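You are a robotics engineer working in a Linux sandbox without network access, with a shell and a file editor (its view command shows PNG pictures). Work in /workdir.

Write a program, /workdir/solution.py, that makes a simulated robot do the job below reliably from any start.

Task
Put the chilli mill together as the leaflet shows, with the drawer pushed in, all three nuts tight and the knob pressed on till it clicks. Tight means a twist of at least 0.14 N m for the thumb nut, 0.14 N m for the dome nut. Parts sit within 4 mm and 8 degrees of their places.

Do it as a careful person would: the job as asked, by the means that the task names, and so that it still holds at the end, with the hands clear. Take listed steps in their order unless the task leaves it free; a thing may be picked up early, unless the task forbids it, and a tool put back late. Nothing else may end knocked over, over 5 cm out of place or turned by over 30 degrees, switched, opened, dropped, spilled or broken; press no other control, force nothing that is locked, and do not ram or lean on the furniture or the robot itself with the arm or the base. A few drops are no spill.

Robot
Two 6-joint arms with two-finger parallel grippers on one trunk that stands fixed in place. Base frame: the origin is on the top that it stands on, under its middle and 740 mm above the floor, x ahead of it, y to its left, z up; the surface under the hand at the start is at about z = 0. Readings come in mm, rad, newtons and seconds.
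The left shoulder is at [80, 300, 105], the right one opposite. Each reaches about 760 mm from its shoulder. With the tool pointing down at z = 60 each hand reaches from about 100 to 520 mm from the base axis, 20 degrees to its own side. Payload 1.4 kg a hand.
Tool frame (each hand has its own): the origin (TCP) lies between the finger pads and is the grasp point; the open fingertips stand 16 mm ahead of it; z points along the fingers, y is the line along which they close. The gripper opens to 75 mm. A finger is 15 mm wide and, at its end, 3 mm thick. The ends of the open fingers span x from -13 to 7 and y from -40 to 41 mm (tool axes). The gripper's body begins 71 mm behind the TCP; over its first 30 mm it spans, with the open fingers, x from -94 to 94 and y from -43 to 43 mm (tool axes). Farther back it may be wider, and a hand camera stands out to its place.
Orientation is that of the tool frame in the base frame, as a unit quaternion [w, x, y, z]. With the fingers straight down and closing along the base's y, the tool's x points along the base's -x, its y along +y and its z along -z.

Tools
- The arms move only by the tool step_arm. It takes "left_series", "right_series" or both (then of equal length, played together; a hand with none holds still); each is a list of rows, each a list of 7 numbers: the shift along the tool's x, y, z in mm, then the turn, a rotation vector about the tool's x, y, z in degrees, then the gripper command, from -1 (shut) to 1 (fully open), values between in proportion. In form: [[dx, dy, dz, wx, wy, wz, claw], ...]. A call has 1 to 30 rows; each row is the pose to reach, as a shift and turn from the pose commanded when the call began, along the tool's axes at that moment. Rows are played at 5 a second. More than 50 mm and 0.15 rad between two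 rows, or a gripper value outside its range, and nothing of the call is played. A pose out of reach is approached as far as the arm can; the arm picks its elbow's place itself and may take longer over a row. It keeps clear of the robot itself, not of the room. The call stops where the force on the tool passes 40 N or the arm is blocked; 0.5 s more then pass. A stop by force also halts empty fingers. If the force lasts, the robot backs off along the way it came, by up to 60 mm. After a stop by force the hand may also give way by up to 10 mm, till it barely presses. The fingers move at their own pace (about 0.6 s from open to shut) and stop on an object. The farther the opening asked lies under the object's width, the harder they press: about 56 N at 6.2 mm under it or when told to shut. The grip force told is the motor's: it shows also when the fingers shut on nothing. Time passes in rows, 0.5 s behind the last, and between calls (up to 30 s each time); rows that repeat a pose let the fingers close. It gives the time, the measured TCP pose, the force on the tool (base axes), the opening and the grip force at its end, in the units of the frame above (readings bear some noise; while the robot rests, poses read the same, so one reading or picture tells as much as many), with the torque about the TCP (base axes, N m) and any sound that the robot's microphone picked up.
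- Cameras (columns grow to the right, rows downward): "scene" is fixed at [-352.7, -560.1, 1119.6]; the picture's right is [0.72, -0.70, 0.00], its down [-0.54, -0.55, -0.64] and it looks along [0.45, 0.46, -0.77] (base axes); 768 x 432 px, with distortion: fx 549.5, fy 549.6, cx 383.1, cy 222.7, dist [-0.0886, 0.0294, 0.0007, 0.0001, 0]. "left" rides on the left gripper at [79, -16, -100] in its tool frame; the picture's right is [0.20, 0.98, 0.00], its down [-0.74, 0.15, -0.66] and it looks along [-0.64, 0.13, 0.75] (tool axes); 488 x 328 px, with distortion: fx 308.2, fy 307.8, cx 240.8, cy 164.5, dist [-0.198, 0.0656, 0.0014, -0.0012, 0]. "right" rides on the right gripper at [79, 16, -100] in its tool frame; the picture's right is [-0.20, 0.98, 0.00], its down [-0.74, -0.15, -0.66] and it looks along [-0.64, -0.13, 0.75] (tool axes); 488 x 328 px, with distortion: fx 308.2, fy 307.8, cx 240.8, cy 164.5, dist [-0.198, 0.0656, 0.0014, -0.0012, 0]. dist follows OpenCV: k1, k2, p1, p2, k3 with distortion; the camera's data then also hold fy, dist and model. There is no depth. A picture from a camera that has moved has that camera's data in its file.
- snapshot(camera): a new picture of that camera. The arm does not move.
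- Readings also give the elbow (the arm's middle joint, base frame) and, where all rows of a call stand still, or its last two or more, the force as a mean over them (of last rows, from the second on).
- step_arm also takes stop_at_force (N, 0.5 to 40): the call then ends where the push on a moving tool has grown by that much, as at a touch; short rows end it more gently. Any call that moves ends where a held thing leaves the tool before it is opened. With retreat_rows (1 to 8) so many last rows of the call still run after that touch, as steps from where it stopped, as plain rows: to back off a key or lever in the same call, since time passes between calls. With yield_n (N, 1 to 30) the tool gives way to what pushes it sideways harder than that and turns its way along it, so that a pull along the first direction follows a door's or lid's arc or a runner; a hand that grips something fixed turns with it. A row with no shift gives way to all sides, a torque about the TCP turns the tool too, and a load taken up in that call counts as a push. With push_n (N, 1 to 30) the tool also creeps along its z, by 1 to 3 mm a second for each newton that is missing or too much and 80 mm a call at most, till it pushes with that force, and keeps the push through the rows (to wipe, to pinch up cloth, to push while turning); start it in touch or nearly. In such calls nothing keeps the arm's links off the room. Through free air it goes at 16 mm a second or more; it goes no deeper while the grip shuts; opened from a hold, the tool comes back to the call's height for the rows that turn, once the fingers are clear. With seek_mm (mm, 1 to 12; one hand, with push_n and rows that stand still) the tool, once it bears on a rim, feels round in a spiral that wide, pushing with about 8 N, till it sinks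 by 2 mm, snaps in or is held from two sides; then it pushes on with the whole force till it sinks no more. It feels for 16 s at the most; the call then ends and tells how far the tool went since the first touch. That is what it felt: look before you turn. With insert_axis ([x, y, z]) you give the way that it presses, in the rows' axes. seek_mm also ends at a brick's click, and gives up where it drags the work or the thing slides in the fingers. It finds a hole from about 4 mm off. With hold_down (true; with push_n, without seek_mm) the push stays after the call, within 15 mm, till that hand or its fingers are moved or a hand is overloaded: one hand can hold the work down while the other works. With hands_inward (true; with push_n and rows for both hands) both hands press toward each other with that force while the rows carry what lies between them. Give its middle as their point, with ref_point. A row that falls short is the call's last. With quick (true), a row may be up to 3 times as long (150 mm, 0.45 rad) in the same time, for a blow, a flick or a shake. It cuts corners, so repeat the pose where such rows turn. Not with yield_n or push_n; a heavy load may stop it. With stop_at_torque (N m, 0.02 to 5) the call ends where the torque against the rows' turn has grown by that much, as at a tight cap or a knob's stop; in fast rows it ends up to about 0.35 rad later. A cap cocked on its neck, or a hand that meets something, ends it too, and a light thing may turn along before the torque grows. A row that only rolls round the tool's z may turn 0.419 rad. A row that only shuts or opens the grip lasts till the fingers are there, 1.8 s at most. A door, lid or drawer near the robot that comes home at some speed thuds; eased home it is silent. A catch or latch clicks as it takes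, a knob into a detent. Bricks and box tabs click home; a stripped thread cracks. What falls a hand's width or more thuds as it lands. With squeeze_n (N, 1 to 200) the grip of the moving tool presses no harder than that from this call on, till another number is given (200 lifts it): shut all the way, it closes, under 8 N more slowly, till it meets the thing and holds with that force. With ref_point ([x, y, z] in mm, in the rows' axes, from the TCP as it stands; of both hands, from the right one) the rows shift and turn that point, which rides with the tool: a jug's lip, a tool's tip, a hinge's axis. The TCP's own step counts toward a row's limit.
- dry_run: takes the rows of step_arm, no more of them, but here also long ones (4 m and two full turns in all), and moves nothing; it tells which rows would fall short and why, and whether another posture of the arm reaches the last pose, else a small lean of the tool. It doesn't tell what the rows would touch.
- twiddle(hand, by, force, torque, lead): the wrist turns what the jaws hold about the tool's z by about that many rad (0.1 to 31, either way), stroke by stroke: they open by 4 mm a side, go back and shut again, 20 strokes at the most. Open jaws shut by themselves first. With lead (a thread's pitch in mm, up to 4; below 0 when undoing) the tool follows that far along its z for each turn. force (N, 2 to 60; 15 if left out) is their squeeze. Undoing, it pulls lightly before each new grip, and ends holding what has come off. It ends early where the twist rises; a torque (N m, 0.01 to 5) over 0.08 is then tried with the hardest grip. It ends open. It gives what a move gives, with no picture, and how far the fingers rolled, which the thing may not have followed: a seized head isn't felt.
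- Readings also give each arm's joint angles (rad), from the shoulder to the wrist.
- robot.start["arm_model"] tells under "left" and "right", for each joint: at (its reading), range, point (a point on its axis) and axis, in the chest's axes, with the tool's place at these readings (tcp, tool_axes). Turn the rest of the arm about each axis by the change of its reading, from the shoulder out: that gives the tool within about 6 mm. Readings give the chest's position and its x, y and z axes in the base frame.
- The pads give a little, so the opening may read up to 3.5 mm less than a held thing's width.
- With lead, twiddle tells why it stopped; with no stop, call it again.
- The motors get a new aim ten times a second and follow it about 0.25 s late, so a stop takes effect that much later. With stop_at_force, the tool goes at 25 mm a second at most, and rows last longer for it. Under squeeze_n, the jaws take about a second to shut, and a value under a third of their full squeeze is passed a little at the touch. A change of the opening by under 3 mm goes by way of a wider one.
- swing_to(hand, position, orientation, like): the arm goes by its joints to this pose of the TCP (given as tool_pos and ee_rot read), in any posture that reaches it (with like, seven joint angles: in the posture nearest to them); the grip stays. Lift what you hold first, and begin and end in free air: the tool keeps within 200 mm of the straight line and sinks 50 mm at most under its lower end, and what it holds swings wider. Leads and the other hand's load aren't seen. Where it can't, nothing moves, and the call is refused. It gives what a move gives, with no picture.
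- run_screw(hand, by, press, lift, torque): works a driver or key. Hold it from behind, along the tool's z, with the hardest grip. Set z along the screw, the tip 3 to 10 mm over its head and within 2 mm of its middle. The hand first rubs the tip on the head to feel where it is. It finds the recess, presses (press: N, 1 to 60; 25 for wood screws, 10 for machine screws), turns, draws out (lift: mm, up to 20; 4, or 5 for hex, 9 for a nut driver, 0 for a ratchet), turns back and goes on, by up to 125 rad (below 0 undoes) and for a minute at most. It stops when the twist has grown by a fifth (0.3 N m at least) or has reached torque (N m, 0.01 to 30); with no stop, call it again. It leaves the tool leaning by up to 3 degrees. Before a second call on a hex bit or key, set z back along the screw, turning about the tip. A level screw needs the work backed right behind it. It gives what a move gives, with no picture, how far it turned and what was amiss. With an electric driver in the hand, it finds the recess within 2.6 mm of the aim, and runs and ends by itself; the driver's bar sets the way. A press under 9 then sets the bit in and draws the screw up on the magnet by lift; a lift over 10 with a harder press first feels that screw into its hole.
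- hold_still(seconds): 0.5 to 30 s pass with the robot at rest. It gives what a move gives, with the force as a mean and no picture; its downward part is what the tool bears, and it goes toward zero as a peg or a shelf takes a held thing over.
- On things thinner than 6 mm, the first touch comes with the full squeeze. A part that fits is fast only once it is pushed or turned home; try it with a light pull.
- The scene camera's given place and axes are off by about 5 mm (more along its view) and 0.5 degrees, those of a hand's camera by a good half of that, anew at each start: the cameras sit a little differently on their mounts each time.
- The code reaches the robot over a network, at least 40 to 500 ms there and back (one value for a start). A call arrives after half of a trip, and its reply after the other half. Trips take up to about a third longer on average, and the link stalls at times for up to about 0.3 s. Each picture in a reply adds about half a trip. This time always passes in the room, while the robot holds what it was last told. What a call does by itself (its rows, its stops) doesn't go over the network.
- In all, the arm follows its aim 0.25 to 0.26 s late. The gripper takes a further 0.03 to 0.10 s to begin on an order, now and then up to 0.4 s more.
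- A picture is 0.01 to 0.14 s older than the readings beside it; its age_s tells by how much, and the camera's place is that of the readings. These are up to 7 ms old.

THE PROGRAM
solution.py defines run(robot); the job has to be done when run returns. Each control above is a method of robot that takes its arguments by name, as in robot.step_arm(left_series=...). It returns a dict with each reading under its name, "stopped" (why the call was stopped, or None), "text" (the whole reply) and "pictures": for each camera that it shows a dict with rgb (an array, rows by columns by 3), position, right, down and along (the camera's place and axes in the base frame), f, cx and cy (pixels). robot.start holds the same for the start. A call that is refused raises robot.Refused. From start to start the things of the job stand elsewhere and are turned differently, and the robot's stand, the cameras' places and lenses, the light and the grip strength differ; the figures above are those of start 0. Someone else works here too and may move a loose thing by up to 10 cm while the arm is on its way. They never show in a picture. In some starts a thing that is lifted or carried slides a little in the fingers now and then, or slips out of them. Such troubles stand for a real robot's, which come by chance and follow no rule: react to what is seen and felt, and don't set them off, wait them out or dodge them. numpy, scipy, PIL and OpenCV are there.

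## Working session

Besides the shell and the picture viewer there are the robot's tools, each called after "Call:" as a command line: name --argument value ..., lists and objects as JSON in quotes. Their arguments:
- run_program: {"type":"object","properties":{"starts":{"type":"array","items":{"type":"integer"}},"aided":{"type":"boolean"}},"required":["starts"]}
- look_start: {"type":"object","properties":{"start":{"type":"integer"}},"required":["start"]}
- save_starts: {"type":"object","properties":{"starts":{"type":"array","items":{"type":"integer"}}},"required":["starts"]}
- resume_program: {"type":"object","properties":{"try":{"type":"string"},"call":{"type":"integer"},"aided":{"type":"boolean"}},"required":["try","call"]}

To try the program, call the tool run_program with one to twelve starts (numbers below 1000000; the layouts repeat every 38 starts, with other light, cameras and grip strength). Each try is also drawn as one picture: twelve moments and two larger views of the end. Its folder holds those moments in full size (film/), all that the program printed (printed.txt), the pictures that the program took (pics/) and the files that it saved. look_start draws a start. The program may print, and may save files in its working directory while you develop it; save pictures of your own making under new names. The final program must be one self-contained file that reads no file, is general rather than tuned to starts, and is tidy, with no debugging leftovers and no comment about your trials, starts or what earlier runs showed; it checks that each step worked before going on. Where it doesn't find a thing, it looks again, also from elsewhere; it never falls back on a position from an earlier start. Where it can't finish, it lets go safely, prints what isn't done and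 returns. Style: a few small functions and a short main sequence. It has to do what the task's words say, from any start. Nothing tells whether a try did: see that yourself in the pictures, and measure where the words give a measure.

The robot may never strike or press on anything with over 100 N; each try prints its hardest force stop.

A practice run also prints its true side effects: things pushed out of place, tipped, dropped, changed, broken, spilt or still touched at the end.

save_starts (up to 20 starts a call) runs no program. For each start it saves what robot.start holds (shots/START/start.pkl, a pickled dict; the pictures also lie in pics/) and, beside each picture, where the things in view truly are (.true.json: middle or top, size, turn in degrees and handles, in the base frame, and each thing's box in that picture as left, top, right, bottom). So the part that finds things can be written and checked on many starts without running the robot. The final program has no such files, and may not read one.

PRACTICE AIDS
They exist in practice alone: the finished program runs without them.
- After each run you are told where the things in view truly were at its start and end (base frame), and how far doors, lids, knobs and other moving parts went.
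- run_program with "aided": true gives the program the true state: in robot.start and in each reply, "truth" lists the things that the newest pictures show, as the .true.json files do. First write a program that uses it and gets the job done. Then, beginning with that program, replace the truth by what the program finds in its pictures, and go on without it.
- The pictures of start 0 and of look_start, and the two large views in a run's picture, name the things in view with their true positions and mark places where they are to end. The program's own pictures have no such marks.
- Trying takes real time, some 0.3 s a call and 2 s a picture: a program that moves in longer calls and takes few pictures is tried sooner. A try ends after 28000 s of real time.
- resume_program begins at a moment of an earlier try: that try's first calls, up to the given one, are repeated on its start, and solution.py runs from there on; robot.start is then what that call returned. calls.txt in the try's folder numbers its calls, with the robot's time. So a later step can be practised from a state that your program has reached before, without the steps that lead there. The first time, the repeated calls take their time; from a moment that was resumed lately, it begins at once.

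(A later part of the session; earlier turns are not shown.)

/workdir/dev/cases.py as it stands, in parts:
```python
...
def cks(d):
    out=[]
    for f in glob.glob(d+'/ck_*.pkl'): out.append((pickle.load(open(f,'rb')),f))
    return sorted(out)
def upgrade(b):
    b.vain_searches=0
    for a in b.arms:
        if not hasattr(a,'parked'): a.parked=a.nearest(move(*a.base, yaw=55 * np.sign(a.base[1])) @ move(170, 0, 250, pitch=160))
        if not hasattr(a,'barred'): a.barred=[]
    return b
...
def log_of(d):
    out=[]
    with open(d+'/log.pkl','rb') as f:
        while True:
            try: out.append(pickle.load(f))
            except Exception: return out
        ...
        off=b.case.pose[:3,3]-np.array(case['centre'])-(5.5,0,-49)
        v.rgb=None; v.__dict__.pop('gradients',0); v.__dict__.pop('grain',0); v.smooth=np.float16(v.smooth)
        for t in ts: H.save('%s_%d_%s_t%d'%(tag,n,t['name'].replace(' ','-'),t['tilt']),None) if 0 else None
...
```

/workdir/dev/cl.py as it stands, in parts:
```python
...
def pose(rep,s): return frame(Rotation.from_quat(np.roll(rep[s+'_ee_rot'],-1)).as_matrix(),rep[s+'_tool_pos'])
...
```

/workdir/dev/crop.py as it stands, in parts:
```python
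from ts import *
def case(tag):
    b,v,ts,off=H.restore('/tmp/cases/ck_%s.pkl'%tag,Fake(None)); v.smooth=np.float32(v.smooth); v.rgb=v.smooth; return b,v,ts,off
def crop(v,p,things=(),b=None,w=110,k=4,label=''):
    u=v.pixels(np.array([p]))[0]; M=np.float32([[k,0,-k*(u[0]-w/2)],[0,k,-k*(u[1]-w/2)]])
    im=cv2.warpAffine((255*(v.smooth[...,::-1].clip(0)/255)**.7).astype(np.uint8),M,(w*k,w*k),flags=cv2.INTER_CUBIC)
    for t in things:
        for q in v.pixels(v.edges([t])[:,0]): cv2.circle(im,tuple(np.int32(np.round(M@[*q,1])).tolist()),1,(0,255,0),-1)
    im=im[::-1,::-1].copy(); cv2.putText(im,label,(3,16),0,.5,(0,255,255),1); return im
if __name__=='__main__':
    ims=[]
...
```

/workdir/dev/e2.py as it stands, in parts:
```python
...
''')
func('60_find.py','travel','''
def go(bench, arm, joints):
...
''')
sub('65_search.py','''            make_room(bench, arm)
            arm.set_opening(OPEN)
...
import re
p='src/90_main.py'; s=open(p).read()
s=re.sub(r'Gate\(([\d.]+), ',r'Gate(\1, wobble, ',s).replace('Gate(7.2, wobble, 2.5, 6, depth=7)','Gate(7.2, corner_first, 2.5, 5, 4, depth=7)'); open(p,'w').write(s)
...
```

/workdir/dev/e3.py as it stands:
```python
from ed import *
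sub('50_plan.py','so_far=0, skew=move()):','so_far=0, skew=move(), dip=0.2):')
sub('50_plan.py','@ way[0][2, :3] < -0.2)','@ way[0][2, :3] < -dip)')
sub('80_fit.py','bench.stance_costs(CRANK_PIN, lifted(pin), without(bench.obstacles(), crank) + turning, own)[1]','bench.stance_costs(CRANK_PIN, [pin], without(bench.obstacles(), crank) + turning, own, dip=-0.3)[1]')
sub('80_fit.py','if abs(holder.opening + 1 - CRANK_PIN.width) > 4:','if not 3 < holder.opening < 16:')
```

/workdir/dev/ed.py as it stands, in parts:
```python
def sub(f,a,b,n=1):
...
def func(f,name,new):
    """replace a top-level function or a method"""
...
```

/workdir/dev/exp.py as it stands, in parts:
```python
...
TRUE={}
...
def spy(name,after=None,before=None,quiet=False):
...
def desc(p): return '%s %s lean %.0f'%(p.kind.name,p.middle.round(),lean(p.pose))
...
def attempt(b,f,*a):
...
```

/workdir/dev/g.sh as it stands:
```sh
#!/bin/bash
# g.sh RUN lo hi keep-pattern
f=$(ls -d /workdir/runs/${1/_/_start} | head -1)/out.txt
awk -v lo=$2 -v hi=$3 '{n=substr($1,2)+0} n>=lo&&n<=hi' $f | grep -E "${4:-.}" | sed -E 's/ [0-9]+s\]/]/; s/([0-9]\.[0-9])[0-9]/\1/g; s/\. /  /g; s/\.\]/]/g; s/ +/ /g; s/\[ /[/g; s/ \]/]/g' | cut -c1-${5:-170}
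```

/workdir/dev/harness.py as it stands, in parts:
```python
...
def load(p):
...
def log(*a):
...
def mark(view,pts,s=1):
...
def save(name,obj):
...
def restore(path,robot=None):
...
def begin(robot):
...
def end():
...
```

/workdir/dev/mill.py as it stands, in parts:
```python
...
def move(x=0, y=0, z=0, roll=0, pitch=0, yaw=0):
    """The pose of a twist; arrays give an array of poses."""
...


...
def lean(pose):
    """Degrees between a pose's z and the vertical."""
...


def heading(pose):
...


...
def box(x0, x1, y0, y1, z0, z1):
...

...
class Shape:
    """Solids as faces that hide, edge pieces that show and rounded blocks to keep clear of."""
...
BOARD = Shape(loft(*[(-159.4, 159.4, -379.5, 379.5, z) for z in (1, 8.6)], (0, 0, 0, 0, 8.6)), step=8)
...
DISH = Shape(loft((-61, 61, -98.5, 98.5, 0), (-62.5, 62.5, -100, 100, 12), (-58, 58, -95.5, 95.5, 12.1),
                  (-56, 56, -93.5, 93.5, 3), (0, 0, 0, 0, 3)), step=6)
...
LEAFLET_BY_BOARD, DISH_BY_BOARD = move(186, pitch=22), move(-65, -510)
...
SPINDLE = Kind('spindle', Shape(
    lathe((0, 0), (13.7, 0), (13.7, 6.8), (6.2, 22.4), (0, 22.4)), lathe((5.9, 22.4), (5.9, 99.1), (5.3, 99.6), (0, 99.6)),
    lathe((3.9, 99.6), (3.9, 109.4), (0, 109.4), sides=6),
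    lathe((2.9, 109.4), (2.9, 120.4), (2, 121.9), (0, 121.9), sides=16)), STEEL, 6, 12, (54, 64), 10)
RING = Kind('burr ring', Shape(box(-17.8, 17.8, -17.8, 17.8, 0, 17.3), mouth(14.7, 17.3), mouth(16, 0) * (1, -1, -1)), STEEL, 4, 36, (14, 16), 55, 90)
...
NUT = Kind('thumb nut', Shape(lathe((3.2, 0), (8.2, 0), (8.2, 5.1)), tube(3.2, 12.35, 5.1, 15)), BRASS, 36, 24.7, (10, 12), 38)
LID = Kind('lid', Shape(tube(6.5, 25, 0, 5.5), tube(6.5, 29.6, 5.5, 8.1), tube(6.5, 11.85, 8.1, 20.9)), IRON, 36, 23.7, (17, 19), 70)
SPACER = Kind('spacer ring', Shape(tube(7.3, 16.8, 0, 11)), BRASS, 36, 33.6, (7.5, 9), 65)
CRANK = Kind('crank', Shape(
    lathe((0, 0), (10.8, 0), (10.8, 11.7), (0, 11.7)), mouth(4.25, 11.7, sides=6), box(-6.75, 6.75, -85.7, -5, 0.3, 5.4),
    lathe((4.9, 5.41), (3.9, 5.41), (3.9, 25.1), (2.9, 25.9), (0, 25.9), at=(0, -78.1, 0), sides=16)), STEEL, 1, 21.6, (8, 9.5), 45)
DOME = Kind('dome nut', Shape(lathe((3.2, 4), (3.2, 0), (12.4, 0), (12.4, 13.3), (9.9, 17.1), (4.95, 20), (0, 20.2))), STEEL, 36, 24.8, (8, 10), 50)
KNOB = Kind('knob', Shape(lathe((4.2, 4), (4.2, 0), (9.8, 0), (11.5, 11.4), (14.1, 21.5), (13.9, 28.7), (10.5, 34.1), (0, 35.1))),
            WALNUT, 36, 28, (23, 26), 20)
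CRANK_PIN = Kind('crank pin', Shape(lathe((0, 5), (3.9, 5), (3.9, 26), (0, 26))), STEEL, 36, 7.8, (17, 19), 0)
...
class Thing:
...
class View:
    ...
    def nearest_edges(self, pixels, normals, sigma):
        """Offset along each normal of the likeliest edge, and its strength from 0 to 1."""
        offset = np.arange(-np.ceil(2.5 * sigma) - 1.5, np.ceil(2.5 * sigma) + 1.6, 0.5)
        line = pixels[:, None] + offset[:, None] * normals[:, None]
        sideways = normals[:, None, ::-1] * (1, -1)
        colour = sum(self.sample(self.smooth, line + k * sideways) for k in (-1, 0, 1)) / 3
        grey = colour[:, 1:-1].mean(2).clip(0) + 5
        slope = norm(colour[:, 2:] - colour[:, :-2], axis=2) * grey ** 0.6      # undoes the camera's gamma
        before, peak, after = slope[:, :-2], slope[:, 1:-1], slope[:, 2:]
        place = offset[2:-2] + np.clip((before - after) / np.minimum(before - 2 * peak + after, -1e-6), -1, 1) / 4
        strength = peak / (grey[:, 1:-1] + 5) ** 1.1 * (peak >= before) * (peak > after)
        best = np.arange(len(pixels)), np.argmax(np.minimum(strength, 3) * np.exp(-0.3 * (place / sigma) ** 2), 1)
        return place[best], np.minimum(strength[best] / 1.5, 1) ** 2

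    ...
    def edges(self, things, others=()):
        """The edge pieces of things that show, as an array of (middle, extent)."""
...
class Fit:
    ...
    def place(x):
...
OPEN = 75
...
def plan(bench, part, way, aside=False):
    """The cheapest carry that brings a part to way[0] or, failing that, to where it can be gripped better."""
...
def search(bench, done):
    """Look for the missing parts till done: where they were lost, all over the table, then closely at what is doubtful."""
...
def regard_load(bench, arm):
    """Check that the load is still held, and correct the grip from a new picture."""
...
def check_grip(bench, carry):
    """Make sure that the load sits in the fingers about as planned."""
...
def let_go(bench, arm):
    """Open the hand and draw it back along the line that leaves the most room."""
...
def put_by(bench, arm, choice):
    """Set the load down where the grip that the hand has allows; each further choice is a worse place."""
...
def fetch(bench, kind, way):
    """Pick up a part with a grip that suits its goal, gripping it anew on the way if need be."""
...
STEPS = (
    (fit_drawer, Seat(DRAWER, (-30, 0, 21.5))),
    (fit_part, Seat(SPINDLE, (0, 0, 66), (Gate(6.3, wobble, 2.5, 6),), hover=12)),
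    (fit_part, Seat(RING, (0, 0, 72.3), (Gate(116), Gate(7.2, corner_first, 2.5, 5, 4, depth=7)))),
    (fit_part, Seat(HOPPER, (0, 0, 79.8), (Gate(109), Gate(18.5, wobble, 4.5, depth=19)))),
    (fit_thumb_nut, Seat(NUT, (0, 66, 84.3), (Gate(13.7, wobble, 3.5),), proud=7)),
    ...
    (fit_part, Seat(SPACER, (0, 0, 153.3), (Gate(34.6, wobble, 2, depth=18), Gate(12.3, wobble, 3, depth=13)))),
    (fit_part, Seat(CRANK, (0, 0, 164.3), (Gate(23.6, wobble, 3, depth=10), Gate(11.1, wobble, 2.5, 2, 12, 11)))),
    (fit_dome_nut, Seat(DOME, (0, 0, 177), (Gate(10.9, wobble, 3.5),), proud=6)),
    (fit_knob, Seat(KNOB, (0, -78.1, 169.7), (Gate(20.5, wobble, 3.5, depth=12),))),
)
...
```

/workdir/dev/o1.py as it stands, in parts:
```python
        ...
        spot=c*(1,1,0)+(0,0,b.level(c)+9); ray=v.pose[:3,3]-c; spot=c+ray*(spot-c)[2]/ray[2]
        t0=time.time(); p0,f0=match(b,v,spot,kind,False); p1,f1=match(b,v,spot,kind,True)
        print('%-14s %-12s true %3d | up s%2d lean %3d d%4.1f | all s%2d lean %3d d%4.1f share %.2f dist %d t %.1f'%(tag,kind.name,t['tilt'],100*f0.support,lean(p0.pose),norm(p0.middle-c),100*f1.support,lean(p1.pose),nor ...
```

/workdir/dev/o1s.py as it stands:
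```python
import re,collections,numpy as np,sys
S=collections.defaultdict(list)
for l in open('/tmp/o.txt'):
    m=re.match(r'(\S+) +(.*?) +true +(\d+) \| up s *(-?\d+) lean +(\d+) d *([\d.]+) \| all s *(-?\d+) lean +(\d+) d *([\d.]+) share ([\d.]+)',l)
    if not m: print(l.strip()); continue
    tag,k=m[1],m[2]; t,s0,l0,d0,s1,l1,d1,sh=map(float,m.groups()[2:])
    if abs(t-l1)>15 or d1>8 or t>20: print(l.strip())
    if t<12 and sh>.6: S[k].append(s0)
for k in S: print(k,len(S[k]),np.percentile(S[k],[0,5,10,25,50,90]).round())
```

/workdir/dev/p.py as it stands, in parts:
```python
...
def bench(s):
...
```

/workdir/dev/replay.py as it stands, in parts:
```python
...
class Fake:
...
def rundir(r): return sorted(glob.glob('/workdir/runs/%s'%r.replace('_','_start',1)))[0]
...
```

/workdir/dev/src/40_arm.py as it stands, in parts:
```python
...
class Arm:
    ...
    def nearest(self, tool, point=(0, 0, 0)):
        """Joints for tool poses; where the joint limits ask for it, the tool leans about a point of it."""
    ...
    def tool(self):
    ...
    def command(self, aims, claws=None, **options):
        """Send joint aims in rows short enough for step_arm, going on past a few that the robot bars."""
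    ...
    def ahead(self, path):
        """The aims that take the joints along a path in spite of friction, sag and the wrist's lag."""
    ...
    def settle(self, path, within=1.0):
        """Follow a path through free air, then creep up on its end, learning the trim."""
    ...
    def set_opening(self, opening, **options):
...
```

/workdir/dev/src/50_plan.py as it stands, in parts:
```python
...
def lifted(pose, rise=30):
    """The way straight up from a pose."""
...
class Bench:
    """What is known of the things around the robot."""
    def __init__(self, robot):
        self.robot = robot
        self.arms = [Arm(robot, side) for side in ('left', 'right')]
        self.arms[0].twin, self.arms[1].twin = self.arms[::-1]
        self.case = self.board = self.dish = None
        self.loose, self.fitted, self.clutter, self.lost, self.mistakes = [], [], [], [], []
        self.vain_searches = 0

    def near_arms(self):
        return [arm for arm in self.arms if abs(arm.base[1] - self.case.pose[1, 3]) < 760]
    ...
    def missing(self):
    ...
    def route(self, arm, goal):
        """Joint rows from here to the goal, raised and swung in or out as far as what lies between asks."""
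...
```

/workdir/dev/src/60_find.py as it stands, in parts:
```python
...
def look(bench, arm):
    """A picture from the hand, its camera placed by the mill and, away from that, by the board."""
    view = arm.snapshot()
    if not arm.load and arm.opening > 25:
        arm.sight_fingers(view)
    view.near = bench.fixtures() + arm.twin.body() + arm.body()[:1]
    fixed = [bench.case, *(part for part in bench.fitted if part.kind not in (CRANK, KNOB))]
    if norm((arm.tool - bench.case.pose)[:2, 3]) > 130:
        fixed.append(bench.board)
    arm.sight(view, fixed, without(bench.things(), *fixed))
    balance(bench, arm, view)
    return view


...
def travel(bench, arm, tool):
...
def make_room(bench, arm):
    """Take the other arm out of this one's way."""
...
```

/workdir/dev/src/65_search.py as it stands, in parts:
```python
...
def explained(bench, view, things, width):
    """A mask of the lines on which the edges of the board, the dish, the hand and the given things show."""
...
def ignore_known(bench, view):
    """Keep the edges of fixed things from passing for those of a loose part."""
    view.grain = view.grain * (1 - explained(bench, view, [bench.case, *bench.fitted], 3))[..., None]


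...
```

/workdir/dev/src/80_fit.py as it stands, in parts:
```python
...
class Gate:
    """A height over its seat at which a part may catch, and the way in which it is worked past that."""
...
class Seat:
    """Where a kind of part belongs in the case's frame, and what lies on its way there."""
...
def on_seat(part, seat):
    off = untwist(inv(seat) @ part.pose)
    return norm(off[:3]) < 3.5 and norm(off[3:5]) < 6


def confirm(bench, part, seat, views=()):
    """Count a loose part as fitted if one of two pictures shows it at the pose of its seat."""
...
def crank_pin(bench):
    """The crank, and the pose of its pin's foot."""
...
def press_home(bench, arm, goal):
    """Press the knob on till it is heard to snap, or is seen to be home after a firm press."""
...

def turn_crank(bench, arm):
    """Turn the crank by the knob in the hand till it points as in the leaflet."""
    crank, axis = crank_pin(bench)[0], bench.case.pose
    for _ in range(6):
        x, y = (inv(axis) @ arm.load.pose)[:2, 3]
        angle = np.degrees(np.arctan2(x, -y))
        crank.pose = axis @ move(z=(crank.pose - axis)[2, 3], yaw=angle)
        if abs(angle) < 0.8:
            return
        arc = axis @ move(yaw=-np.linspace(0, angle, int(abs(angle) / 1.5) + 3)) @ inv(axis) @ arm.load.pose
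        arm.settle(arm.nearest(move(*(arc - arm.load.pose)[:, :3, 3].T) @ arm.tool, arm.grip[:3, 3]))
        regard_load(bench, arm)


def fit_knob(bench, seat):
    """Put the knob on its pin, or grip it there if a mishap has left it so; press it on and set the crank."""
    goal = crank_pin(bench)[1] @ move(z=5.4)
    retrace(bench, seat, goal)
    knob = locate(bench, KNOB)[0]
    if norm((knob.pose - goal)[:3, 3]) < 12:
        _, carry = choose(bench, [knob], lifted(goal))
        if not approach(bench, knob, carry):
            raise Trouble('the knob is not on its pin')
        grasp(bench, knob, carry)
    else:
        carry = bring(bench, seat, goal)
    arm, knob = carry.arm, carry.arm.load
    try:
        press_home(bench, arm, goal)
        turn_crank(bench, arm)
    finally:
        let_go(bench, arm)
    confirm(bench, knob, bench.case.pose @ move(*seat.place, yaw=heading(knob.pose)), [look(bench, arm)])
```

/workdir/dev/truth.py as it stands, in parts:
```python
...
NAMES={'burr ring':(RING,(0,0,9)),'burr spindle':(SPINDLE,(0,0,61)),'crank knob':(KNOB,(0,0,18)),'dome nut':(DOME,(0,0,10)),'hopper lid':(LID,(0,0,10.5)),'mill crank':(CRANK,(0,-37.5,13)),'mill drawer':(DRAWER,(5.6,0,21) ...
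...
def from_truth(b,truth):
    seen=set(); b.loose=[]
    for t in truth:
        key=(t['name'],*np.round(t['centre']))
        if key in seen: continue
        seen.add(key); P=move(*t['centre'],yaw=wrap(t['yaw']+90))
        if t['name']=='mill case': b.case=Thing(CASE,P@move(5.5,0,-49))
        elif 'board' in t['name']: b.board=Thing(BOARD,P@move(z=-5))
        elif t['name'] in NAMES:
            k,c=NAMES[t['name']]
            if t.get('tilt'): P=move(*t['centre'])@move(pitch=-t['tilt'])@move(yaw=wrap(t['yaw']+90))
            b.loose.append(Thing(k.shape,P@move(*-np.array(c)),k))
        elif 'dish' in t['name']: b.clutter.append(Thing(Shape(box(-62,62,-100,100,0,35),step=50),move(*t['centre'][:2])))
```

```bash
cd /workdir/dev; for r in 42 47 48 71 77 89 103 113; do echo == $r; grep -E "load knob|press|let go|fit knob" ../runs/022_start$r/out.txt | tail -n 9 | grep -v "fit knob" | sed -E 's/spindle.*t[0-9] (knob)/\1/; s/ +/ /g' | cut -c1-150; done; ./g.sh 022_71 700 999 'TROUB|load kn|press|heard|let go|STEP|CONF' | sed -E 's/spindle.*t[0-9] (knob)/\1/' | tail -n 32
```

```text
== 42
[854 1461s] load knob [ -9.73 -77.22 174.38 -0.16 0.36 2.46] knob[305. 31. 202.] y-62 t0
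[855 1463s] press 6 [1.2, -0.1, -1.1]
[856 1463s] load knob [-11.68 -76.12 170.87 0.24 1.12 3.49] knob[304. 32. 199.] y-62 t1
[863 1471s] load knob [ 0.6 -76.39 171.43 0.02 1. 3.72] knob[315. 31. 199.] y-62 t1
[865 1474s] let go [317.67 38.87 250.51]
== 47
[685 1233s] load knob [ 1.75 -78.4 194.19 -0.33 0.16 0.76] knob[318. -69. 222.] y-63 t0
[688 1241s] load knob [ 1.19 -78.5 176.39 -0.41 0.2 0.95] knob[318. -69. 203.] y-63 t0
[689 1244s] press 6 [-0.2, 0.4, 0.3]
[690 1244s] load knob [ -0.78 -78.63 171.06 -1.09 1.04 0.75] knob[316. -69. 198.] y-63 t1
[692 1247s] let go [303.73 -78.31 249.57]
== 48
[817 1809s] press 6 [-0.8, 0.2, -1.5]
[818 1809s] load knob [-12.11 -78.29 171.69 -0.18 0.39 -7.82] knob[305. 33. 199.] y136 t0
[824 1818s] load knob [ -3.16 -77.75 171.6 -0.58 0.65 -7.53] knob[314. 33. 200.] y136 t1
[828 1823s] load knob [ -0.78 -77.4 172.07 -0.76 0.71 -7.05] knob[317. 33. 200.] y136 t1
[830 1827s] let go [283.01 1.51 226.81]
== 71
[847 1462s] press 18 [0.1, -0.5, 0.9]
[848 1462s] load knob [ -6.08 -81.06 168.83 1.46 -0.49 -14.47] knob[ 310. -171. 196.] y114 t3
[851 1465s] load knob [ -1.41 -80.08 169.55 1.33 -0.01 -14.3 ] knob[ 315. -170. 197.] y114 t2
[853 1466s] load knob [ 0.09 -80.08 169.84 1.37 0.06 -14.25] knob[ 316. -171. 197.] y114 t2
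[855 1469s] let go [ 300.2 -170.07 251.7 ]
== 77
[806 1596s] press 6 [-0.7, 0.9, -0.3]
[807 1596s] load knob [ -9.67 -77.89 170.83 -0.77 0.3 -6.77] knob[257. -67. 198.] y-135 t0
[814 1605s] load knob [ -1.11 -77.95 171.22 -0.49 0.09 -6.64] knob[266. -67. 199.] y-135 t0
[817 1608s] load knob [ -0.56 -77.9 171.07 -0.29 -0.24 -6.73] knob[267. -67. 199.] y-135 t0
[819 1612s] let go [261.66 -71.58 250.57]
== 89
[756 1388s] press 6 [-0.2, -0.5, 0.4]
[757 1388s] load knob [ -6.49 -77.75 170.69 0.96 1.01 27.9 ] knob[309. 31. 198.] y-100 t1
[763 1394s] load knob [ -1.77 -77.68 170.15 1.08 1.57 28.22] knob[314. 31. 198.] y-100 t1
[766 1397s] load knob [ -0.42 -77.87 170.47 0.83 1.55 28.5 ] knob[315. 30. 198.] y-100 t2
[768 1400s] let go [300.09 55. 231.3 ]
== 103
[1359 2400s] load knob [-16.16 -80.07 171.36 -1.55 2.06 -5.68] knob[302. 330. 198.] y140 t3
[1360 2404s] press 12 [-0.6, 0.7, 2.7]
[1361 2404s] load knob [-15.53 -78.22 170.56 -1.14 1.77 -5.61] knob[302. 332. 198.] y140 t2
[1368 2414s] load knob [ 0.12 -78.34 172.14 -0.74 1.42 -5.38] knob[319. 332. 199.] y140 t2
[1370 2418s] let go [316.76 324.92 246.71]
== 113
[949 1753s] load knob [ -7.5 -77.61 177.37 0.08 0.52 27.07] knob[309. 131. 205.] y-18 t0
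[950 1756s] press 6 [-0.1, 0.8, -3.1]
[951 1756s] load knob [ -9.82 -76.74 171.17 1.03 1.78 27.18] knob[307. 132. 199.] y-18 t1
[954 1760s] load knob [ -0.37 -77.64 170.79 0.81 2.21 27.84] knob[316. 131. 199.] y-18 t2
[956 1763s] let go [309.51 142.17 250.91]
[771] let go [265.0 -67.3 216.4]
[775] let go [304.3 -173.5 238.7]
[776] STEP 10 knob
[795] load knob [146.0 -17.0 26.6 0.3 0.5 4.8] knob[461 -106 56] y132 t1
[797] load knob [-8.2 -77.0 220 0.1 -0.2 -14.8] knob[307 -168 247] y112 t0
[803] load knob [-8.1 -77.7 197.4 -0.1 0.2 -15.4] knob[308 -168 225] y113 t0
[805] load knob [-7.4 -77.4 196.5 -0.3 0.1 -15.8] knob[309 -167 224] y113 t0
[808] load knob [-7.3 -78.2 177.2 -0.0 -0.0 -15.3] knob[308 -168 205] y114 t1
[809] text: heard: snap
[809] press 6 [-0.1, 0.8, -0.6]
[810] load knob [-10.9 -78.4 171.1 -0.8 1.4 -15.3] knob[306 -168 199] y114 t1
[817] load knob [-2.4 -77.8 170.9 -0.6 1.8 -15.5] knob[314 -168 199] y115 t1
[822] load knob [-0.5 -77.4 170.5 -0.5 1.6 -15.4] knob[315 -167 199] y115 t1
[824] let go [307.3 -165.2 253.6]
[828] TROUBLE the knob is not on its seat
[828] STEP inspect
[828] STEP 10 knob
[843] press 6 [-0.4, 0.3, 2.0]
[844] load knob [-4.3 -78.7 170.8 0.3 -0.1 -12.4] knob[312 -168 199] y114 t0
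[845] press 12 [-0.2, -1.6, 1.8]
[846] load knob [-4.7 -79.1 169.7 0.6 -0.0 -12.8] knob[311 -168 198] y114 t1
[847] press 18 [0.1, -0.5, 0.9]
[848] load knob [-6.0 -81.0 168.8 1.4 -0.4 -14.4] knob[310 -171 196] y114 t3
[851] load knob [-1.4 -80.0 169.5 1.3 -0.0 -14.3] knob[315 -170 197] y114 t2
[853] load knob [0.0 -80.0 169.8 1.3 0.0 -14.2] knob[316 -171 197] y114 t2
[855] let go [300.2 -170.0 251.7]
[856] CONFIRMED knob spindle[316 -91 137] y-159 t2 ring[315 -90 91] y-90 t0 hopper[316 -90 119] y90 t0 lid[316 -91 153] y180 t0 ring[316 -92 169] y133 t0 crank[316 -131 1
[856] STEP make_room
[857] STEP make_room
```

```bash
cd /workdir/dev; ./g.sh 022_71 824 829 . 200;  grep -B14 "TROUBLE the crank is not" ../runs/022_start71/out.txt | cut -c1-220 | sed -E 's/ +/ /g'; grep -A12 "TROUBLE the crank is not" ../runs/022_start71/out.txt | cut -c1-220 | sed -E 's/ +/ /g'
```

```text
[824] let go [307.3 -165.2 253.6]
[825] sight right s50 l588 [-1.1 -0.2 1.4 -0.1 0.0 -0.3]
[825] fit knob s66 l274 [-4.0 0.1 0.8 0.0 -0.2 0.1] at [300.5 -166.2 180.4] lean 0.3 yaw -15.3
[825] close_look [300 -166 198]
[828] sight right s57 l594 [-0.9 -0.6 1.2 0.2 0.1 0.8]
[828] fit knob s57 l236 [-3.3 -0.2 1.4 0.5 0.3 -0.0] at [301.0 -166.4 181.0] lean 0.7 yaw -15.5
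[828] TROUBLE the knob is not on its seat
[828] STEP inspect
[828] DONE inspect
[828] CHECKPOINT 10_828
[828] STEP 10 knob
[828] plan ['knob'] -> right 0.2 tilt 30 az 30
[829] text: every row is in reach
[594 1080s] settle 4 miss [ 0.06 -0.18 0.67] slack 0.28
[595 1080s] sight right s48 l691 [-0.7 0.52 0.72 -0.11 -0.08 0.07]
[595 1080s] fit crank s55 l885 [ 0. 0.05 -0.01 0.01 -0.02 -0.09] at [304.12 -88.72 204.26] lean 0.3 yaw -0.1
[595 1080s] load crank [ -0.38 -0.43 194.31 -0.03 -0.31 -0.15] spindle[315. -90. 137.] y-149 t0 crank[ 314. -130. 217.] y-91 t0 knob[ 462. -107. 28.] y132 t0
[598 1088s] sight right s54 l807 [-0.66 0.03 1.89 0.02 0.03 -0.23]
[598 1088s] fit crank s52 l862 [ 0.11 -0.05 0.05 0.06 0.1 -0.04] at [303.34 -88.61 182.57] lean 0.7 yaw -0.4
[598 1088s] load crank [ -1.16 -0.32 172.62 -0.37 0.57 -0.43] spindle[314. -90. 137.] y-150 t1 crank[ 314. -127. 195.] y-90 t1 knob[ 462. -107. 28.] y132 t0
[600 1091s] let go [ 300.26 -109.47 234.17]
[601 1091s] sight right s56 l499 [ 1.28 -0.37 -0.31 0.12 0.04 0.43]
[601 1091s] fit crank s68 l401 [-0.34 -1.14 0.06 5.34 0.61 -0.7 ] at [304.5 -88.4 177.86] lean 5.4 yaw -0.7
[601 1091s] close_look [ 304. -127. 187.]
[604 1096s] sight right s61 l542 [-0.82 -0.97 0.34 0.06 -0.11 0.23]
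[604 1096s] fit crank s29 l677 [-1.06 -0.5 1.57 3.92 2.16 0.33] at [302.78 -88. 178.43] lean 4.5 yaw 0.3
[604 1096s] fit crank s59 l671 [-0.09 -0.21 -1.15 6.2 0.71 -1.04] at [304.96 -87.33 177.22] lean 6.2 yaw -1.0
[604 1096s] TROUBLE the crank is not on its seat
[604 1096s] TROUBLE the crank is not on its seat
[604 1096s] STEP inspect
[604 1096s] DONE inspect
[604 1096s] CHECKPOINT 8_604
[604 1096s] STEP 8 crank
[604 1096s] plan ['crank'] -> left 0.9 tilt 45 az -60
[606 1100s] text: every row is in reach
[607 1100s] text: every row is in reach
[608 1100s] text: every row is in reach
[609 1100s] text: every row is in reach
[613 1109s] sight left s64 l389 [-0.83 0.36 1.3 -0. -0.09 -0.24]
[613 1109s] fit crank s53 l478 [ 0.34 -0.75 -0.76 0.83 0.77 0.08] at [305.13 -87.96 177.01] lean 7.2 yaw -1.0
[613 1109s] approach ['crank'] -> True
```

```bash
cd /workdir/dev; cat > sl.py <<'E'
from cases import *
for d in sorted(glob.glob('/workdir/runs/02[02]_start*')+glob.glob('/workdir/runs/019_start*')):
    txt=open(d+'/out.txt').read(); ev=[int(m[1]) for m in re.finditer(r'\[(\d+) \d+s\] STOP.*held thing left',txt)]
    if not ev: continue
    L=log_of(d)
    for n in ev:
        name,k,rep,_=L[n]; s='left' if 'left_series' in k else 'right'
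        if 'quick' in k or 'stop_at_torque' in k: continue
        step=re.findall(r'\[(\d+) \d+s\] STEP \d+ (.*)',txt); step=[x for m,x in step if int(m)<=n][-1]
        key=step.split()[-1]; after=[(t['centre'],t['tilt']) for e in L[n+1:n+60] for t in e[2].get('truth',[]) if t['name'] in NAMES and NAMES[t['name']][0].name==step]
        print(d[-11:],n,step,'rows',len(k[s+'_series']),re.search(r'row \d+',rep['stopped'])[0],'at',np.round(rep[s+'_tool_pos']),'->',after[:1])
E
python sl.py
```

```text
020_start40 88 drawer rows 20 row 9 at [290. 212. 176.] -> [([295.0, 309.0, 31.0], 0)]
020_start47 594 crank rows 10 row 10 at [317.   5. 244.] -> [([315.0, -125.0, 21.0], 177)]
020_start54 408 hopper rows 24 row 9 at [ 347. -224.  192.] -> [([360.0, -239.0, 39.0], 0)]
020_start59 534 crank rows 16 row 10 at [382. 181. 192.] -> [([338.0, 279.0, 23.0], 0)]
020_start62 403 thumb nut rows 5 row 5 at [207. -90.  62.] -> [([218.0, -101.0, 22.0], 90)]
020_start66 230 hopper rows 5 row 5 at [418. 250.  94.] -> [([419.0, 250.0, 39.0], 0)]
020_start66 520 lid rows 9 row 9 at [315. 506. 258.] -> [([315.0, 656.0, 21.0], 0)]
22_start103 103 drawer rows 26 row 5 at [386. 156. 158.] -> [([392.0, 151.0, 31.0], 0)]
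22_start103 173 drawer rows 5 row 5 at [493. -15.  68.] -> [([497.0, -22.0, 21.0], 0)]
022_start42 325 thumb nut rows 15 row 9 at [277. -16. 143.] -> [([256.0, -48.0, 22.0], 90)]
022_start50 579 dome nut rows 23 row 12 at [ 388. -287.  167.] -> [([419.0, -373.0, 22.0], 87)]
022_start66 131 burr ring rows 30 row 8 at [398. 590. 181.] -> [([500.0, 641.0, 18.0], 24)]
022_start89 508 crank rows 13 row 10 at [216. -93.  56.] -> [([200.0, -196.0, 23.0], 0)]
```

```bash
cd /workdir/dev; cat > /tmp/e.py <<'E'
import sys; sys.path.insert(0,'/workdir/dev')
from ed import *
f='80_fit.py'
func(f,'turn_crank','''
def turn_crank(bench, arm, place):
    """Bring the knob in the hand to its place: that turns the crank as in the leaflet and sets the spindle straight."""
    crank, axis = crank_pin(bench)[0], bench.case.pose
    for _ in range(5):
        knob = arm.load.pose
        x, y = (inv(axis) @ knob)[:2, 3]
        angle = np.degrees(np.arctan2(x, -y))
        crank.pose = axis @ move(z=(crank.pose - axis)[2, 3], yaw=angle)
        if norm((knob - place)[:3, 3] * (1, 0.8, 0.6)) < 1.2:
            return
        share = np.linspace(0, 1, int(abs(angle) / 1.5) + 3)
        arc = (axis @ move(yaw=-angle * share) @ inv(axis) @ knob)[:, :3, 3]
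        arc += np.outer(share, place[:3, 3] - arc[-1])
        arm.settle(arm.nearest(move(*(arc - knob[:3, 3]).T) @ arm.tool, arm.grip[:3, 3]))
        regard_load(bench, arm)
''')
sub(f,"""    arm, knob = carry.arm, carry.arm.load
    try:
        press_home(bench, arm, goal)
        turn_crank(bench, arm)
    finally:
        let_go(bench, arm)
    confirm(bench, knob, bench.case.pose @ move(*seat.place, yaw=heading(knob.pose)), [look(bench, arm)])
""","""    arm, knob, place = carry.arm, carry.arm.load, bench.case.pose @ move(*seat.place)
    try:
        press_home(bench, arm, goal)
        bench.unsteady = CRANK, KNOB, SPINDLE, LID, SPACER, DOME
        turn_crank(bench, arm, place)
    finally:
        let_go(bench, arm)
    confirm(bench, knob, place @ move(yaw=heading(knob.pose)), [look(bench, arm)])
""")
sub(f,"Seat(KNOB, (0, -78.1, 169.7),","Seat(KNOB, (0, -78.1, 170.7),")
sub(f,"return norm(off[:3]) < 3.5 and","return norm(off[:3]) < (3 if part.kind is KNOB else 3.5) and")
sub(f,"""    (fit_part, Seat(CRANK, (0, 0, 164.3), (Gate(23.6, wobble, 3, depth=10), Gate(11.1, wobble, 2.5, 2, 12, 11)))),
""","""    (fit_part, Seat(CRANK, (0, 0, 164.3), (Gate(23.6, wobble, 3, depth=10), Gate(11.1, wobble, 2.5, 2, 12, 11),
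                                           Gate(6.5, wobble, 1.5, 2, 4)))),
""")
sub('60_find.py',"if part.kind not in (CRANK, KNOB))]","if part.kind not in bench.unsteady)]")
sub('50_plan.py',"        self.vain_searches = 0\n","        self.vain_searches = 0\n        self.unsteady = CRANK, KNOB     # fitted parts with too much play to place a camera by\n")
E
python /tmp/e.py; python build.py; python lint.py
cat >> exp.py <<'E'

def light(v):
    import copy
    w=copy.copy(v); w.rgb=np.uint8(v.rgb); w.smooth=None
    for k in ('gradients','grain'): w.__dict__.pop(k,0)
    return w
def keep(b,views,part): H.save('v%d'%H.R.n,(b,[light(v) for v in views],part,H.R.last.get('truth',[])))
def said(r,b,views,part):
    t=Thing(part.shape,r[0],part.kind); log('LIKELIEST',desc(part),'->',desc(t),'%.2f'%r[1],'| TRUE',true_of(part.kind,t.middle))
    for v in views: H.mark(v,v.edges([t])[:,0])
def true_of(kind,near):
    ts=[t for t in H.R.last.get('truth',[]) if t['name'] in NAMES and NAMES[t['name']][0] is kind]
    t=min(ts,key=lambda t: norm(t['centre']-near),default=None)
    return t and (t['centre'],t['tilt'])
spy('likeliest',said,before=keep,quiet=True)
def chaos(robot,limit):
    R=H.begin(robot); rng=np.random.default_rng(H.START); b=Bench(R); res=[]
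    try:
        attempt(b,mill.survey)
        seats=[s for _,s in mill.STEPS[:5]+mill.STEPS[6:]]; w=np.array([1,1.5,2,1,2.5,1.5,1.5,2,3,3.]); order=rng.choice(10,10,False,w/w.sum())
        for i in order:
            if R.sim>limit: break
            seat=seats[i]; kind=seat.kind; goal=b.case.pose@move(*seat.place); rise=seat.gates[0].height+seat.hover+6 if seat.gates else 0
            way=lifted(goal,rise) if seat.gates else goal@move([-64,-103,-103],[0,18,-18],[0,5,5],yaw=[0,-11,11]); st={}
            def over(c): return (c.goal@move(z=rise+14) if seat.gates else goal@move(-104,0,20))@inv(c.arm.grip)
            def drop(b):
                c=mill.fetch(b,kind,way); a=c.arm; mill.make_room(b,a); path=b.route(a,a.nearest(over(c))); aims=a.ahead(path); k=int(rng.uniform(0,.75)*len(path))
                a.command(aims[:k+3],np.where(np.arange(len(aims[:k+3]))<k,-1,min(2*(kind.width+14)/OPEN-1,1))); log('DROPPED',kind.name,a.tool[:3,3]); st['dropped']=R.sim
                a.set_opening(0); mill.regard_load(b,a)
            def again(b):
                if kind is NUT and len([p for p in b.loose if p.kind is NUT])==1 and not st.get('both'): st['both']=1; mill.search(b,lambda: NUT not in b.missing())
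                keepoff=[p for p in b.loose if p in before and p.kind is kind]
                for p in keepoff: p.kind=CRANK_PIN
                try: c=mill.fetch(b,kind,way)
                finally:
                    for p in keepoff: p.kind=kind
                mill.travel(b,c.arm,over(c)); mill.check_grip(b,c); st['tilt']=true_of(kind,c.arm.load.middle); st['t']=R.sim; mill.put_by(b,c.arm,0)
            H.save('c%d'%R.n,b)
            for _ in range(2):
                if 'dropped' not in st: attempt(b,drop)
            before=list(b.loose)
            for n in range(4):
                if 'tilt' not in st and R.sim-st.get('dropped',0)<420: attempt(b,again)
            r='%s %s n%d %ds'%(kind.name,'FAIL' if 'tilt' not in st else 'ok' if st['tilt'] and st['tilt'][1]<12 else 'WRONG %s'%(st['tilt'],),n,st.get('t',R.sim)-st.get('dropped',0)); log('RESULT',r); print('RESULT',r)
    except Exception: log(traceback.format_exc()); print(traceback.format_exc()[-600:])
    finally: H.end()
E
sed -i 's/        if not hasattr(a,.barred.): a.barred=\[\]/        a.refusals=getattr(a,"refusals",[])\n    b.unsteady=CRANK,KNOB; b.dish=Thing(DISH,b.board.pose@DISH_BY_BOARD)/' cases.py; sed -n 10,17p cases.py
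sed -i 's/v.rgb=v.smooth; return b,v,ts,off/v.rgb=v.smooth; return upgrade(b),v,ts,off/' crop.py
sed -i 's/t0=time.time(); p0,f0=match(b,v,spot,kind,False); p1,f1=match(b,v,spot,kind,True)/t0=time.time(); v.__dict__.pop("grain",0); ignore_known(b,v); ms=list(matches(b,v,spot,kind,True)); p0,f0=max([m for m in ms if lean(m[0].pose)<35] or ms,key=lambda m:m[1].evidence); p1,f1=max(ms,key=lambda m:m[1].evidence)/' o1.py
export OPENBLAS_NUM_THREADS=1; (timeout 560 python o1.py 0 > /tmp/o0.txt 2>&1 &); timeout 560 python o1.py 1 > /tmp/o1.txt 2>&1; sleep 10; cat /tmp/o0.txt /tmp/o1.txt > /tmp/o.txt; python o1s.py | grep -v -E "020_(71|48)"
```

```text
undefined set()
unused ['run', 'run']
2064 lines; longest 152
    return sorted(out)
def upgrade(b):
    b.vain_searches=0
    for a in b.arms:
        if not hasattr(a,'parked'): a.parked=a.nearest(move(*a.base, yaw=55 * np.sign(a.base[1])) @ move(170, 0, 250, pitch=160))
        a.refusals=getattr(a,"refusals",[])
    b.unsteady=CRANK,KNOB; b.dish=Thing(DISH,b.board.pose@DISH_BY_BOARD)
    return b
020_40_500     spacer ring  true  30 | up s44 lean  29 d 3.4 | all s44 lean  29 d 3.4 share 1.00 dist 180 t 1.3
020_43_123     knob         true   0 | up s50 lean  20 d 6.5 | all s50 lean  20 d 6.5 share 1.00 dist 250 t 1.5
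020_43_483     spacer ring  true  27 | up s66 lean  26 d 2.3 | all s66 lean  26 d 2.3 share 1.00 dist 188 t 1.4
020_47_27      drawer       true   0 | up s42 lean   1 d 7.3 | all s50 lean 174 d 4.5 share 0.82 dist 174 t 5.4
020_47_635     crank        true 177 | up s19 lean   4 d19.3 | all s44 lean 175 d 1.4 share 1.00 dist 188 t 4.1
020_47_731     crank        true  90 | up s21 lean   2 d80.0 | all s21 lean   2 d80.0 share 1.00 dist 177 t 3.5
020_62_338     thumb nut    true  90 | up s32 lean   9 d 7.8 | all s58 lean  88 d 8.8 share 1.00 dist 185 t 1.1
020_62_360     thumb nut    true  90 | up s28 lean   1 d 3.7 | all s44 lean  89 d 2.3 share 1.00 dist 174 t 1.5
020_62_390     thumb nut    true  90 | up s23 lean  29 d 5.5 | all s52 lean  89 d 4.9 share 1.00 dist 178 t 1.1
020_62_41      burr ring    true   0 | up s18 lean   2 d 4.1 | all s32 lean  90 d32.6 share 1.00 dist 253 t 0.6
020_62_43      thumb nut    true  90 | up s33 lean  19 d 3.0 | all s50 lean  90 d 2.1 share 1.00 dist 191 t 1.2
020_62_741     dome nut     true   0 | up s55 lean  28 d 6.8 | all s55 lean  28 d 6.8 share 0.03 dist 173 t 0.9
022_103_272    drawer       true   0 | up s52 lean   0 d19.2 | all s52 lean   0 d19.2 share 0.33 dist 178 t 5.5
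022_103_434    drawer       true   0 | up s51 lean   0 d22.5 | all s51 lean   0 d22.5 share 0.35 dist 177 t 5.5
022_103_505    drawer       true   0 | up s55 lean   0 d22.2 | all s55 lean   0 d22.2 share 0.32 dist 178 t 5.4
022_42_339     thumb nut    true  90 | up s45 lean   4 d 5.9 | all s65 lean  89 d 1.5 share 1.00 dist 181 t 1.2
022_50_436     lid          true  22 | up s51 lean  21 d 8.4 | all s51 lean  21 d 8.4 share 1.00 dist 178 t 0.4
022_50_592     dome nut     true  87 | up s41 lean  32 d 8.3 | all s41 lean  32 d 8.3 share 1.00 dist 166 t 1.0
022_62_41      thumb nut    true  90 | up s 8 lean   2 d10.4 | all s47 lean  89 d12.0 share 1.00 dist 191 t 1.2
022_71_127     drawer       true   0 | up s25 lean   3 d14.6 | all s46 lean 175 d 4.0 share 0.86 dist 184 t 5.5
022_77_269     thumb nut    true  56 | up s34 lean  33 d 7.7 | all s54 lean  54 d 7.5 share 1.00 dist 178 t 1.3
022_77_40      thumb nut    true  57 | up s17 lean   3 d11.3 | all s47 lean  55 d 7.3 share 1.00 dist 190 t 1.0
022_77_558     spacer ring  true   0 | up s77 lean  18 d 3.1 | all s77 lean  18 d 3.1 share 1.00 dist 173 t 1.2
022_89_577     dome nut     true  28 | up s42 lean  29 d 1.0 | all s42 lean  29 d 1.0 share 1.00 dist 177 t 1.1
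020_47_633     crank        true 177 | up s11 lean   2 d81.8 | all s26 lean 163 d 7.4 share 0.83 dist 190 t 3.9
020_47_640     crank        true 177 | up s59 lean  11 d 5.7 | all s55 lean 178 d 4.7 share 0.99 dist 175 t 4.2
020_47_679     crank        true  90 | up s15 lean   1 d49.3 | all s30 lean  89 d50.9 share 1.00 dist 159 t 3.8
020_54_582     thumb nut    true   0 | up s61 lean   1 d10.5 | all s61 lean   1 d10.5 share 1.00 dist 168 t 1.2
020_62_354     thumb nut    true  90 | up s17 lean   2 d 9.9 | all s51 lean  88 d 4.0 share 1.00 dist 190 t 1.1
020_62_409     thumb nut    true  90 | up s27 lean   0 d 8.3 | all s67 lean  89 d 1.0 share 1.00 dist 188 t 1.2
020_62_416     thumb nut    true  90 | up s25 lean   2 d 4.8 | all s51 lean  89 d 1.9 share 1.00 dist 172 t 1.2
022_103_242    drawer       true   0 | up s40 lean   0 d15.0 | all s51 lean  88 d35.1 share 0.74 dist 172 t 5.5
022_103_864    knob         true   0 | up s47 lean  32 d 6.5 | all s47 lean  32 d 6.5 share 0.57 dist 259 t 1.0
022_107_325    thumb nut    true   0 | up s76 lean  20 d 6.1 | all s76 lean  20 d 6.1 share 1.00 dist 180 t 1.5
022_107_515    spacer ring  true  25 | up s49 lean  24 d 1.9 | all s49 lean  24 d 1.9 share 1.00 dist 173 t 1.6
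022_107_617    dome nut     true 122 | up s34 lean   7 d 7.5 | all s47 lean 123 d 1.9 share 1.00 dist 161 t 1.0
022_107_665    dome nut     true 149 | up s42 lean  28 d 5.0 | all s63 lean 120 d 2.3 share 1.00 dist 186 t 1.0
022_62_37      thumb nut    true  90 | up s29 lean   4 d 4.4 | all s51 lean  89 d 2.4 share 1.00 dist 196 t 1.3
022_77_173     burr ring    true   0 | up s46 lean   0 d 5.0 | all s55 lean 177 d 4.9 share 1.00 dist 188 t 0.7
022_77_282     thumb nut    true  56 | up s22 lean   1 d 9.8 | all s60 lean  55 d 7.5 share 1.00 dist 178 t 1.1
drawer 56 [25. 43. 52. 55. 59. 69.]
burr ring 32 [18. 43. 45. 50. 56. 64.]
thumb nut 51 [39. 54. 58. 63. 73. 78.]
knob 30 [41. 49. 53. 57. 62. 75.]
hopper 23 [43. 52. 54. 58. 61. 66.]
lid 25 [44. 45. 51. 57. 60. 67.]
crank 18 [47. 48. 52. 54. 60. 69.]
dome nut 25 [34. 49. 49. 55. 62. 73.]
spindle 27 [46. 50. 51. 53. 57. 63.]
spacer ring 26 [38. 49. 52. 62. 72. 78.]Traceback (most recent call last):
  File "/tmp/e.py", line 37, in <module>
    sub(f,"Seat(KNOB, (0, -78.1, 169.7),","Seat(KNOB, (0, -78.1, 170.7),")
    ~~~^^^^^^^^^^^^^^^^^^^^^^^^^^^^^^^^^^^^^^^^^^^^^^^^^^^^^^^^^^^^^^^^^^^
  File "/workdir/dev/ed.py", line 2, in sub
    p='/workdir/dev/src/'+f; s=open(p).read(); assert a in s,(f,a); open(p,'w').write(s.replace(a,b))
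                                                      ^^^^^^
AssertionError: ('80_fit.py', 'Seat(KNOB, (0, -78.1, 169.7),')
```

```bash
cd /workdir/dev; cat > /tmp/e.py <<'E'
import sys; sys.path.insert(0,'/workdir/dev')
from ed import *
f='90_main.py'
sub(f,"Seat(KNOB, (0, -78.1, 169.7),","Seat(KNOB, (0, -78.1, 170.7),")
sub('80_fit.py',"return norm(off[:3]) < 3.5 and","return norm(off[:3]) < (3 if part.kind is KNOB else 3.5) and")
sub(f,"""    (fit_part, Seat(CRANK, (0, 0, 164.3), (Gate(23.6, wobble, 3, depth=10), Gate(11.1, wobble, 2.5, 2, 12, 11)))),
""","""    (fit_part, Seat(CRANK, (0, 0, 164.3), (Gate(23.6, wobble, 3, depth=10), Gate(11.1, wobble, 2.5, 2, 12, 11),
                                           Gate(6.5, wobble, 1.5, 2, 4)))),
""")
sub('60_find.py',"if part.kind not in (CRANK, KNOB))]","if part.kind not in bench.unsteady)]")
sub('50_plan.py',"        self.vain_searches = 0\n","        self.vain_searches = 0\n        self.unsteady = CRANK, KNOB     # fitted parts with too much play to place a camera by\n")
sub('65_search.py',"(1 - explained(bench, view, [bench.case, *bench.fitted], 3))[..., None]","np.float32(1 - 0.6 * explained(bench, view, [bench.case, *bench.fitted], 3))[..., None]")
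E
python /tmp/e.py; python build.py; python lint.py; cat p.py | head -30; cat sv.py | head -40
```

```text
undefined set()
unused ['run', 'run']
2066 lines; longest 152
import sys; sys.path.insert(0,'/workdir/dev')
from replay import *
import pickle,time
def way(b,seat):
    G=b.case.pose@move(*seat.place)
    return G@move([-64,-103,-103],[0,18,-18],[0,5,5],yaw=[0,-11,11]) if seat.kind is DRAWER else lifted(G,seat.gates[0].height+seat.hover+6)
def bench(s):
    if s>=100: d=rundir('019_%d'%(s-100)); return H.restore(d+'/ck_0.pkl',Fake(pickle.load(open(d+'/log.pkl','rb'))[2]))
    b=Bench(Fake(pickle.load(open(f'/workdir/shots/{s}/start.pkl','rb')))); from_truth(b,shot_truth(s)); return b
if __name__=='__main__':
  for s in map(int,sys.argv[1:]):
    b=bench(s); out=[]; t=time.time()
    for f,seat in STEPS:
        kind=seat.kind; ps=[p for p in b.loose if p.kind is kind]; G=b.case.pose@move(*seat.place)
        if not ps: out.append('-'); b.fitted.append(Thing(kind.shape,G,kind)); continue
        p=ps[0]; txt=kind.name[:3]
        try:
            for k in range(3):
                c=plan(b,p,way(b,seat)); txt+=' %s%.0f/%d'%(c.arm.side[0],c.cost,180-lean(c.tool))
                if c.final and c.cost<BLOCKED: break
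                txt+='s%d>%d'%(lean(c.skew),lean(c.goal)); p.pose=c.goal if lean(c.goal)>kind.tipping else b.resting(p.shape,move(*c.goal[:3,3],yaw=heading(c.goal)))
                if c.cost>=BLOCKED: raise Trouble
        except Trouble: txt+=' XXX'
        if not(c.final and c.cost<3 and k==0): out.append(txt)
        b.loose.remove(p); p.pose=G; b.fitted.append(p)
    print(s,'%.0fs'%(time.time()-t),' | '.join(out),flush=True)
import sys,pickle,glob,os
import harness as H
from truth import *
class Fake:
    def __init__(s,st): s.start=st; s.Refused=Exception
for d in sys.argv[1:]:
    d='/workdir/runs/'+d.replace('_','_start')
    L=H.load(d)
    if not os.path.exists(d+'/ck_0.pkl'): print(d,'no ck'); continue
    n=pickle.load(open(d+'/ck_0.pkl','rb'))
    b=H.restore(d+'/ck_0.pkl',Fake(L[0][2]))
    tr={}
    for e in L[:n+1]:
        for t in e[2].get('truth',[]): 
            tr[(t['name'],*np.round(np.array(t['centre'])/15))]=t
    case=[t for t in tr.values() if t['name']=='mill case'][0]
    out=[]
    P=move(*case['centre'],yaw=wrap(case['yaw']+90))@move(5.5,0,-49)
    off=(b.case.pose-P)[:3,3]
    for p in b.loose:
        c=[t for t in tr.values() if t['name'] in NAMES and NAMES[t['name']][0] is p.kind]
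        if not c: out.append(p.kind.name+' no truth'); continue
        m=apply(p.pose,np.array([NAMES[c[0]['name']][1]],float))[0]-off
        t=min(c,key=lambda t:norm(m-t['centre']))
        e=norm(m-t['centre']); dl=abs(lean(p.pose)-t['tilt'])
        if e>6 or dl>8: out.append('%s err %s lean %.0f/%d'%(p.kind.name,(m-t['centre']).round(),lean(p.pose),t['tilt']))
    print(d[-7:],'n',n,'sim %.0f'%max(e[2].get('time',0) for e in L[:n+1]),'case off',off.round(),'missing',[k.name for k in b.missing()],'clutter',len(b.clutter),out)
```

```bash
cd /workdir/dev; python - <<'E'
s=open('truth.py').read()
s=s.replace("b.board=Thing(BOARD,P@move(z=-5))","b.board=Thing(BOARD,P@move(z=-5)); b.dish=Thing(DISH,b.board.pose@DISH_BY_BOARD)").replace("        elif 'dish' in t['name']: b.clutter.append(Thing(Shape(box(-62,62,-100,100,0,35),step=50),move(*t['centre'][:2])))\n","")
open('truth.py','w').write(s)
E
cat > r3.py <<'E'
from cases import *
from p import way
for r,ck,kind in (('022_66',-1,RING),('022_107',-1,DOME),('022_107','9',DOME)):
    d=rundir(r); L=log_of(d); f=cks(d)[ck][1] if ck==-1 else d+'/ck_%s.pkl'%ck
    b=upgrade(H.restore(f,Fake(L[0][2]))); seat=[s for _,s in STEPS if s.kind is kind][0]
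    for p in b.loose:
        if p.kind is kind:
            p.failed=[]; c=plan(b,p,way(b,seat)); print(r,(inv(b.board.pose)@p.pose)[:3,3],lean(p.pose),c.cost,c.final,c.arm.side,lean(c.goal),lean(c.skew), 'clutter',[(inv(b.board.pose)@t.pose)[:2,3].round() for t in b.clutter])
E
export OPENBLAS_NUM_THREADS=1; python r3.py; (python p.py 1 13 22 31 28 > /tmp/p1.txt &); python p.py 0 5 9 12 24 33; sleep 5; cat /tmp/p1.txt
```

```text
022_66 [163.29 129.77  11.26] 18.144391181370143 20.912297396895447 False left 0.0 36.00000000000001 clutter [array([ -74., -448.]), array([  -2., -448.])]
022_107 [173.26 101.97  16.89] 121.11192701291205 1000.0 True left 0.012887113978168264 0.0 clutter [array([-234.,  188.]), array([-126., -420.]), array([ -62., -480.]), array([ -94., -452.]), array([ -98., -456.])]
022_107 [   7.69 -433.16    1.24] 5.244973591764812 2.5224131622482506 True right 0.012887113978168264 0.0 clutter [array([-234.,  188.]), array([-126., -420.]), array([ -62., -480.]), array([ -94., -452.]), array([ -98., -456.])]
0 4s dra l5/15s0>0 l0/15 | - | -
5 4s - | cra l6/37 | dom l5/37
9 4s bur r5/45
12 5s dra l5/15s0>0 l0/15 | -
24 8s thu l5/74 | dom r7/30s0>0 l0/30
33 6s dra l5/15s0>0 l0/15 | bur l3/45
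1 5s - | bur l6/30
13 16s bur r3/45 | cra r6/7s0>0 l0/30 | dom r9/0s12>0 l0/30
22 12s thu r18/82s0>90 r1/52 | cra l6/22s0>0 l0/30 | -
```

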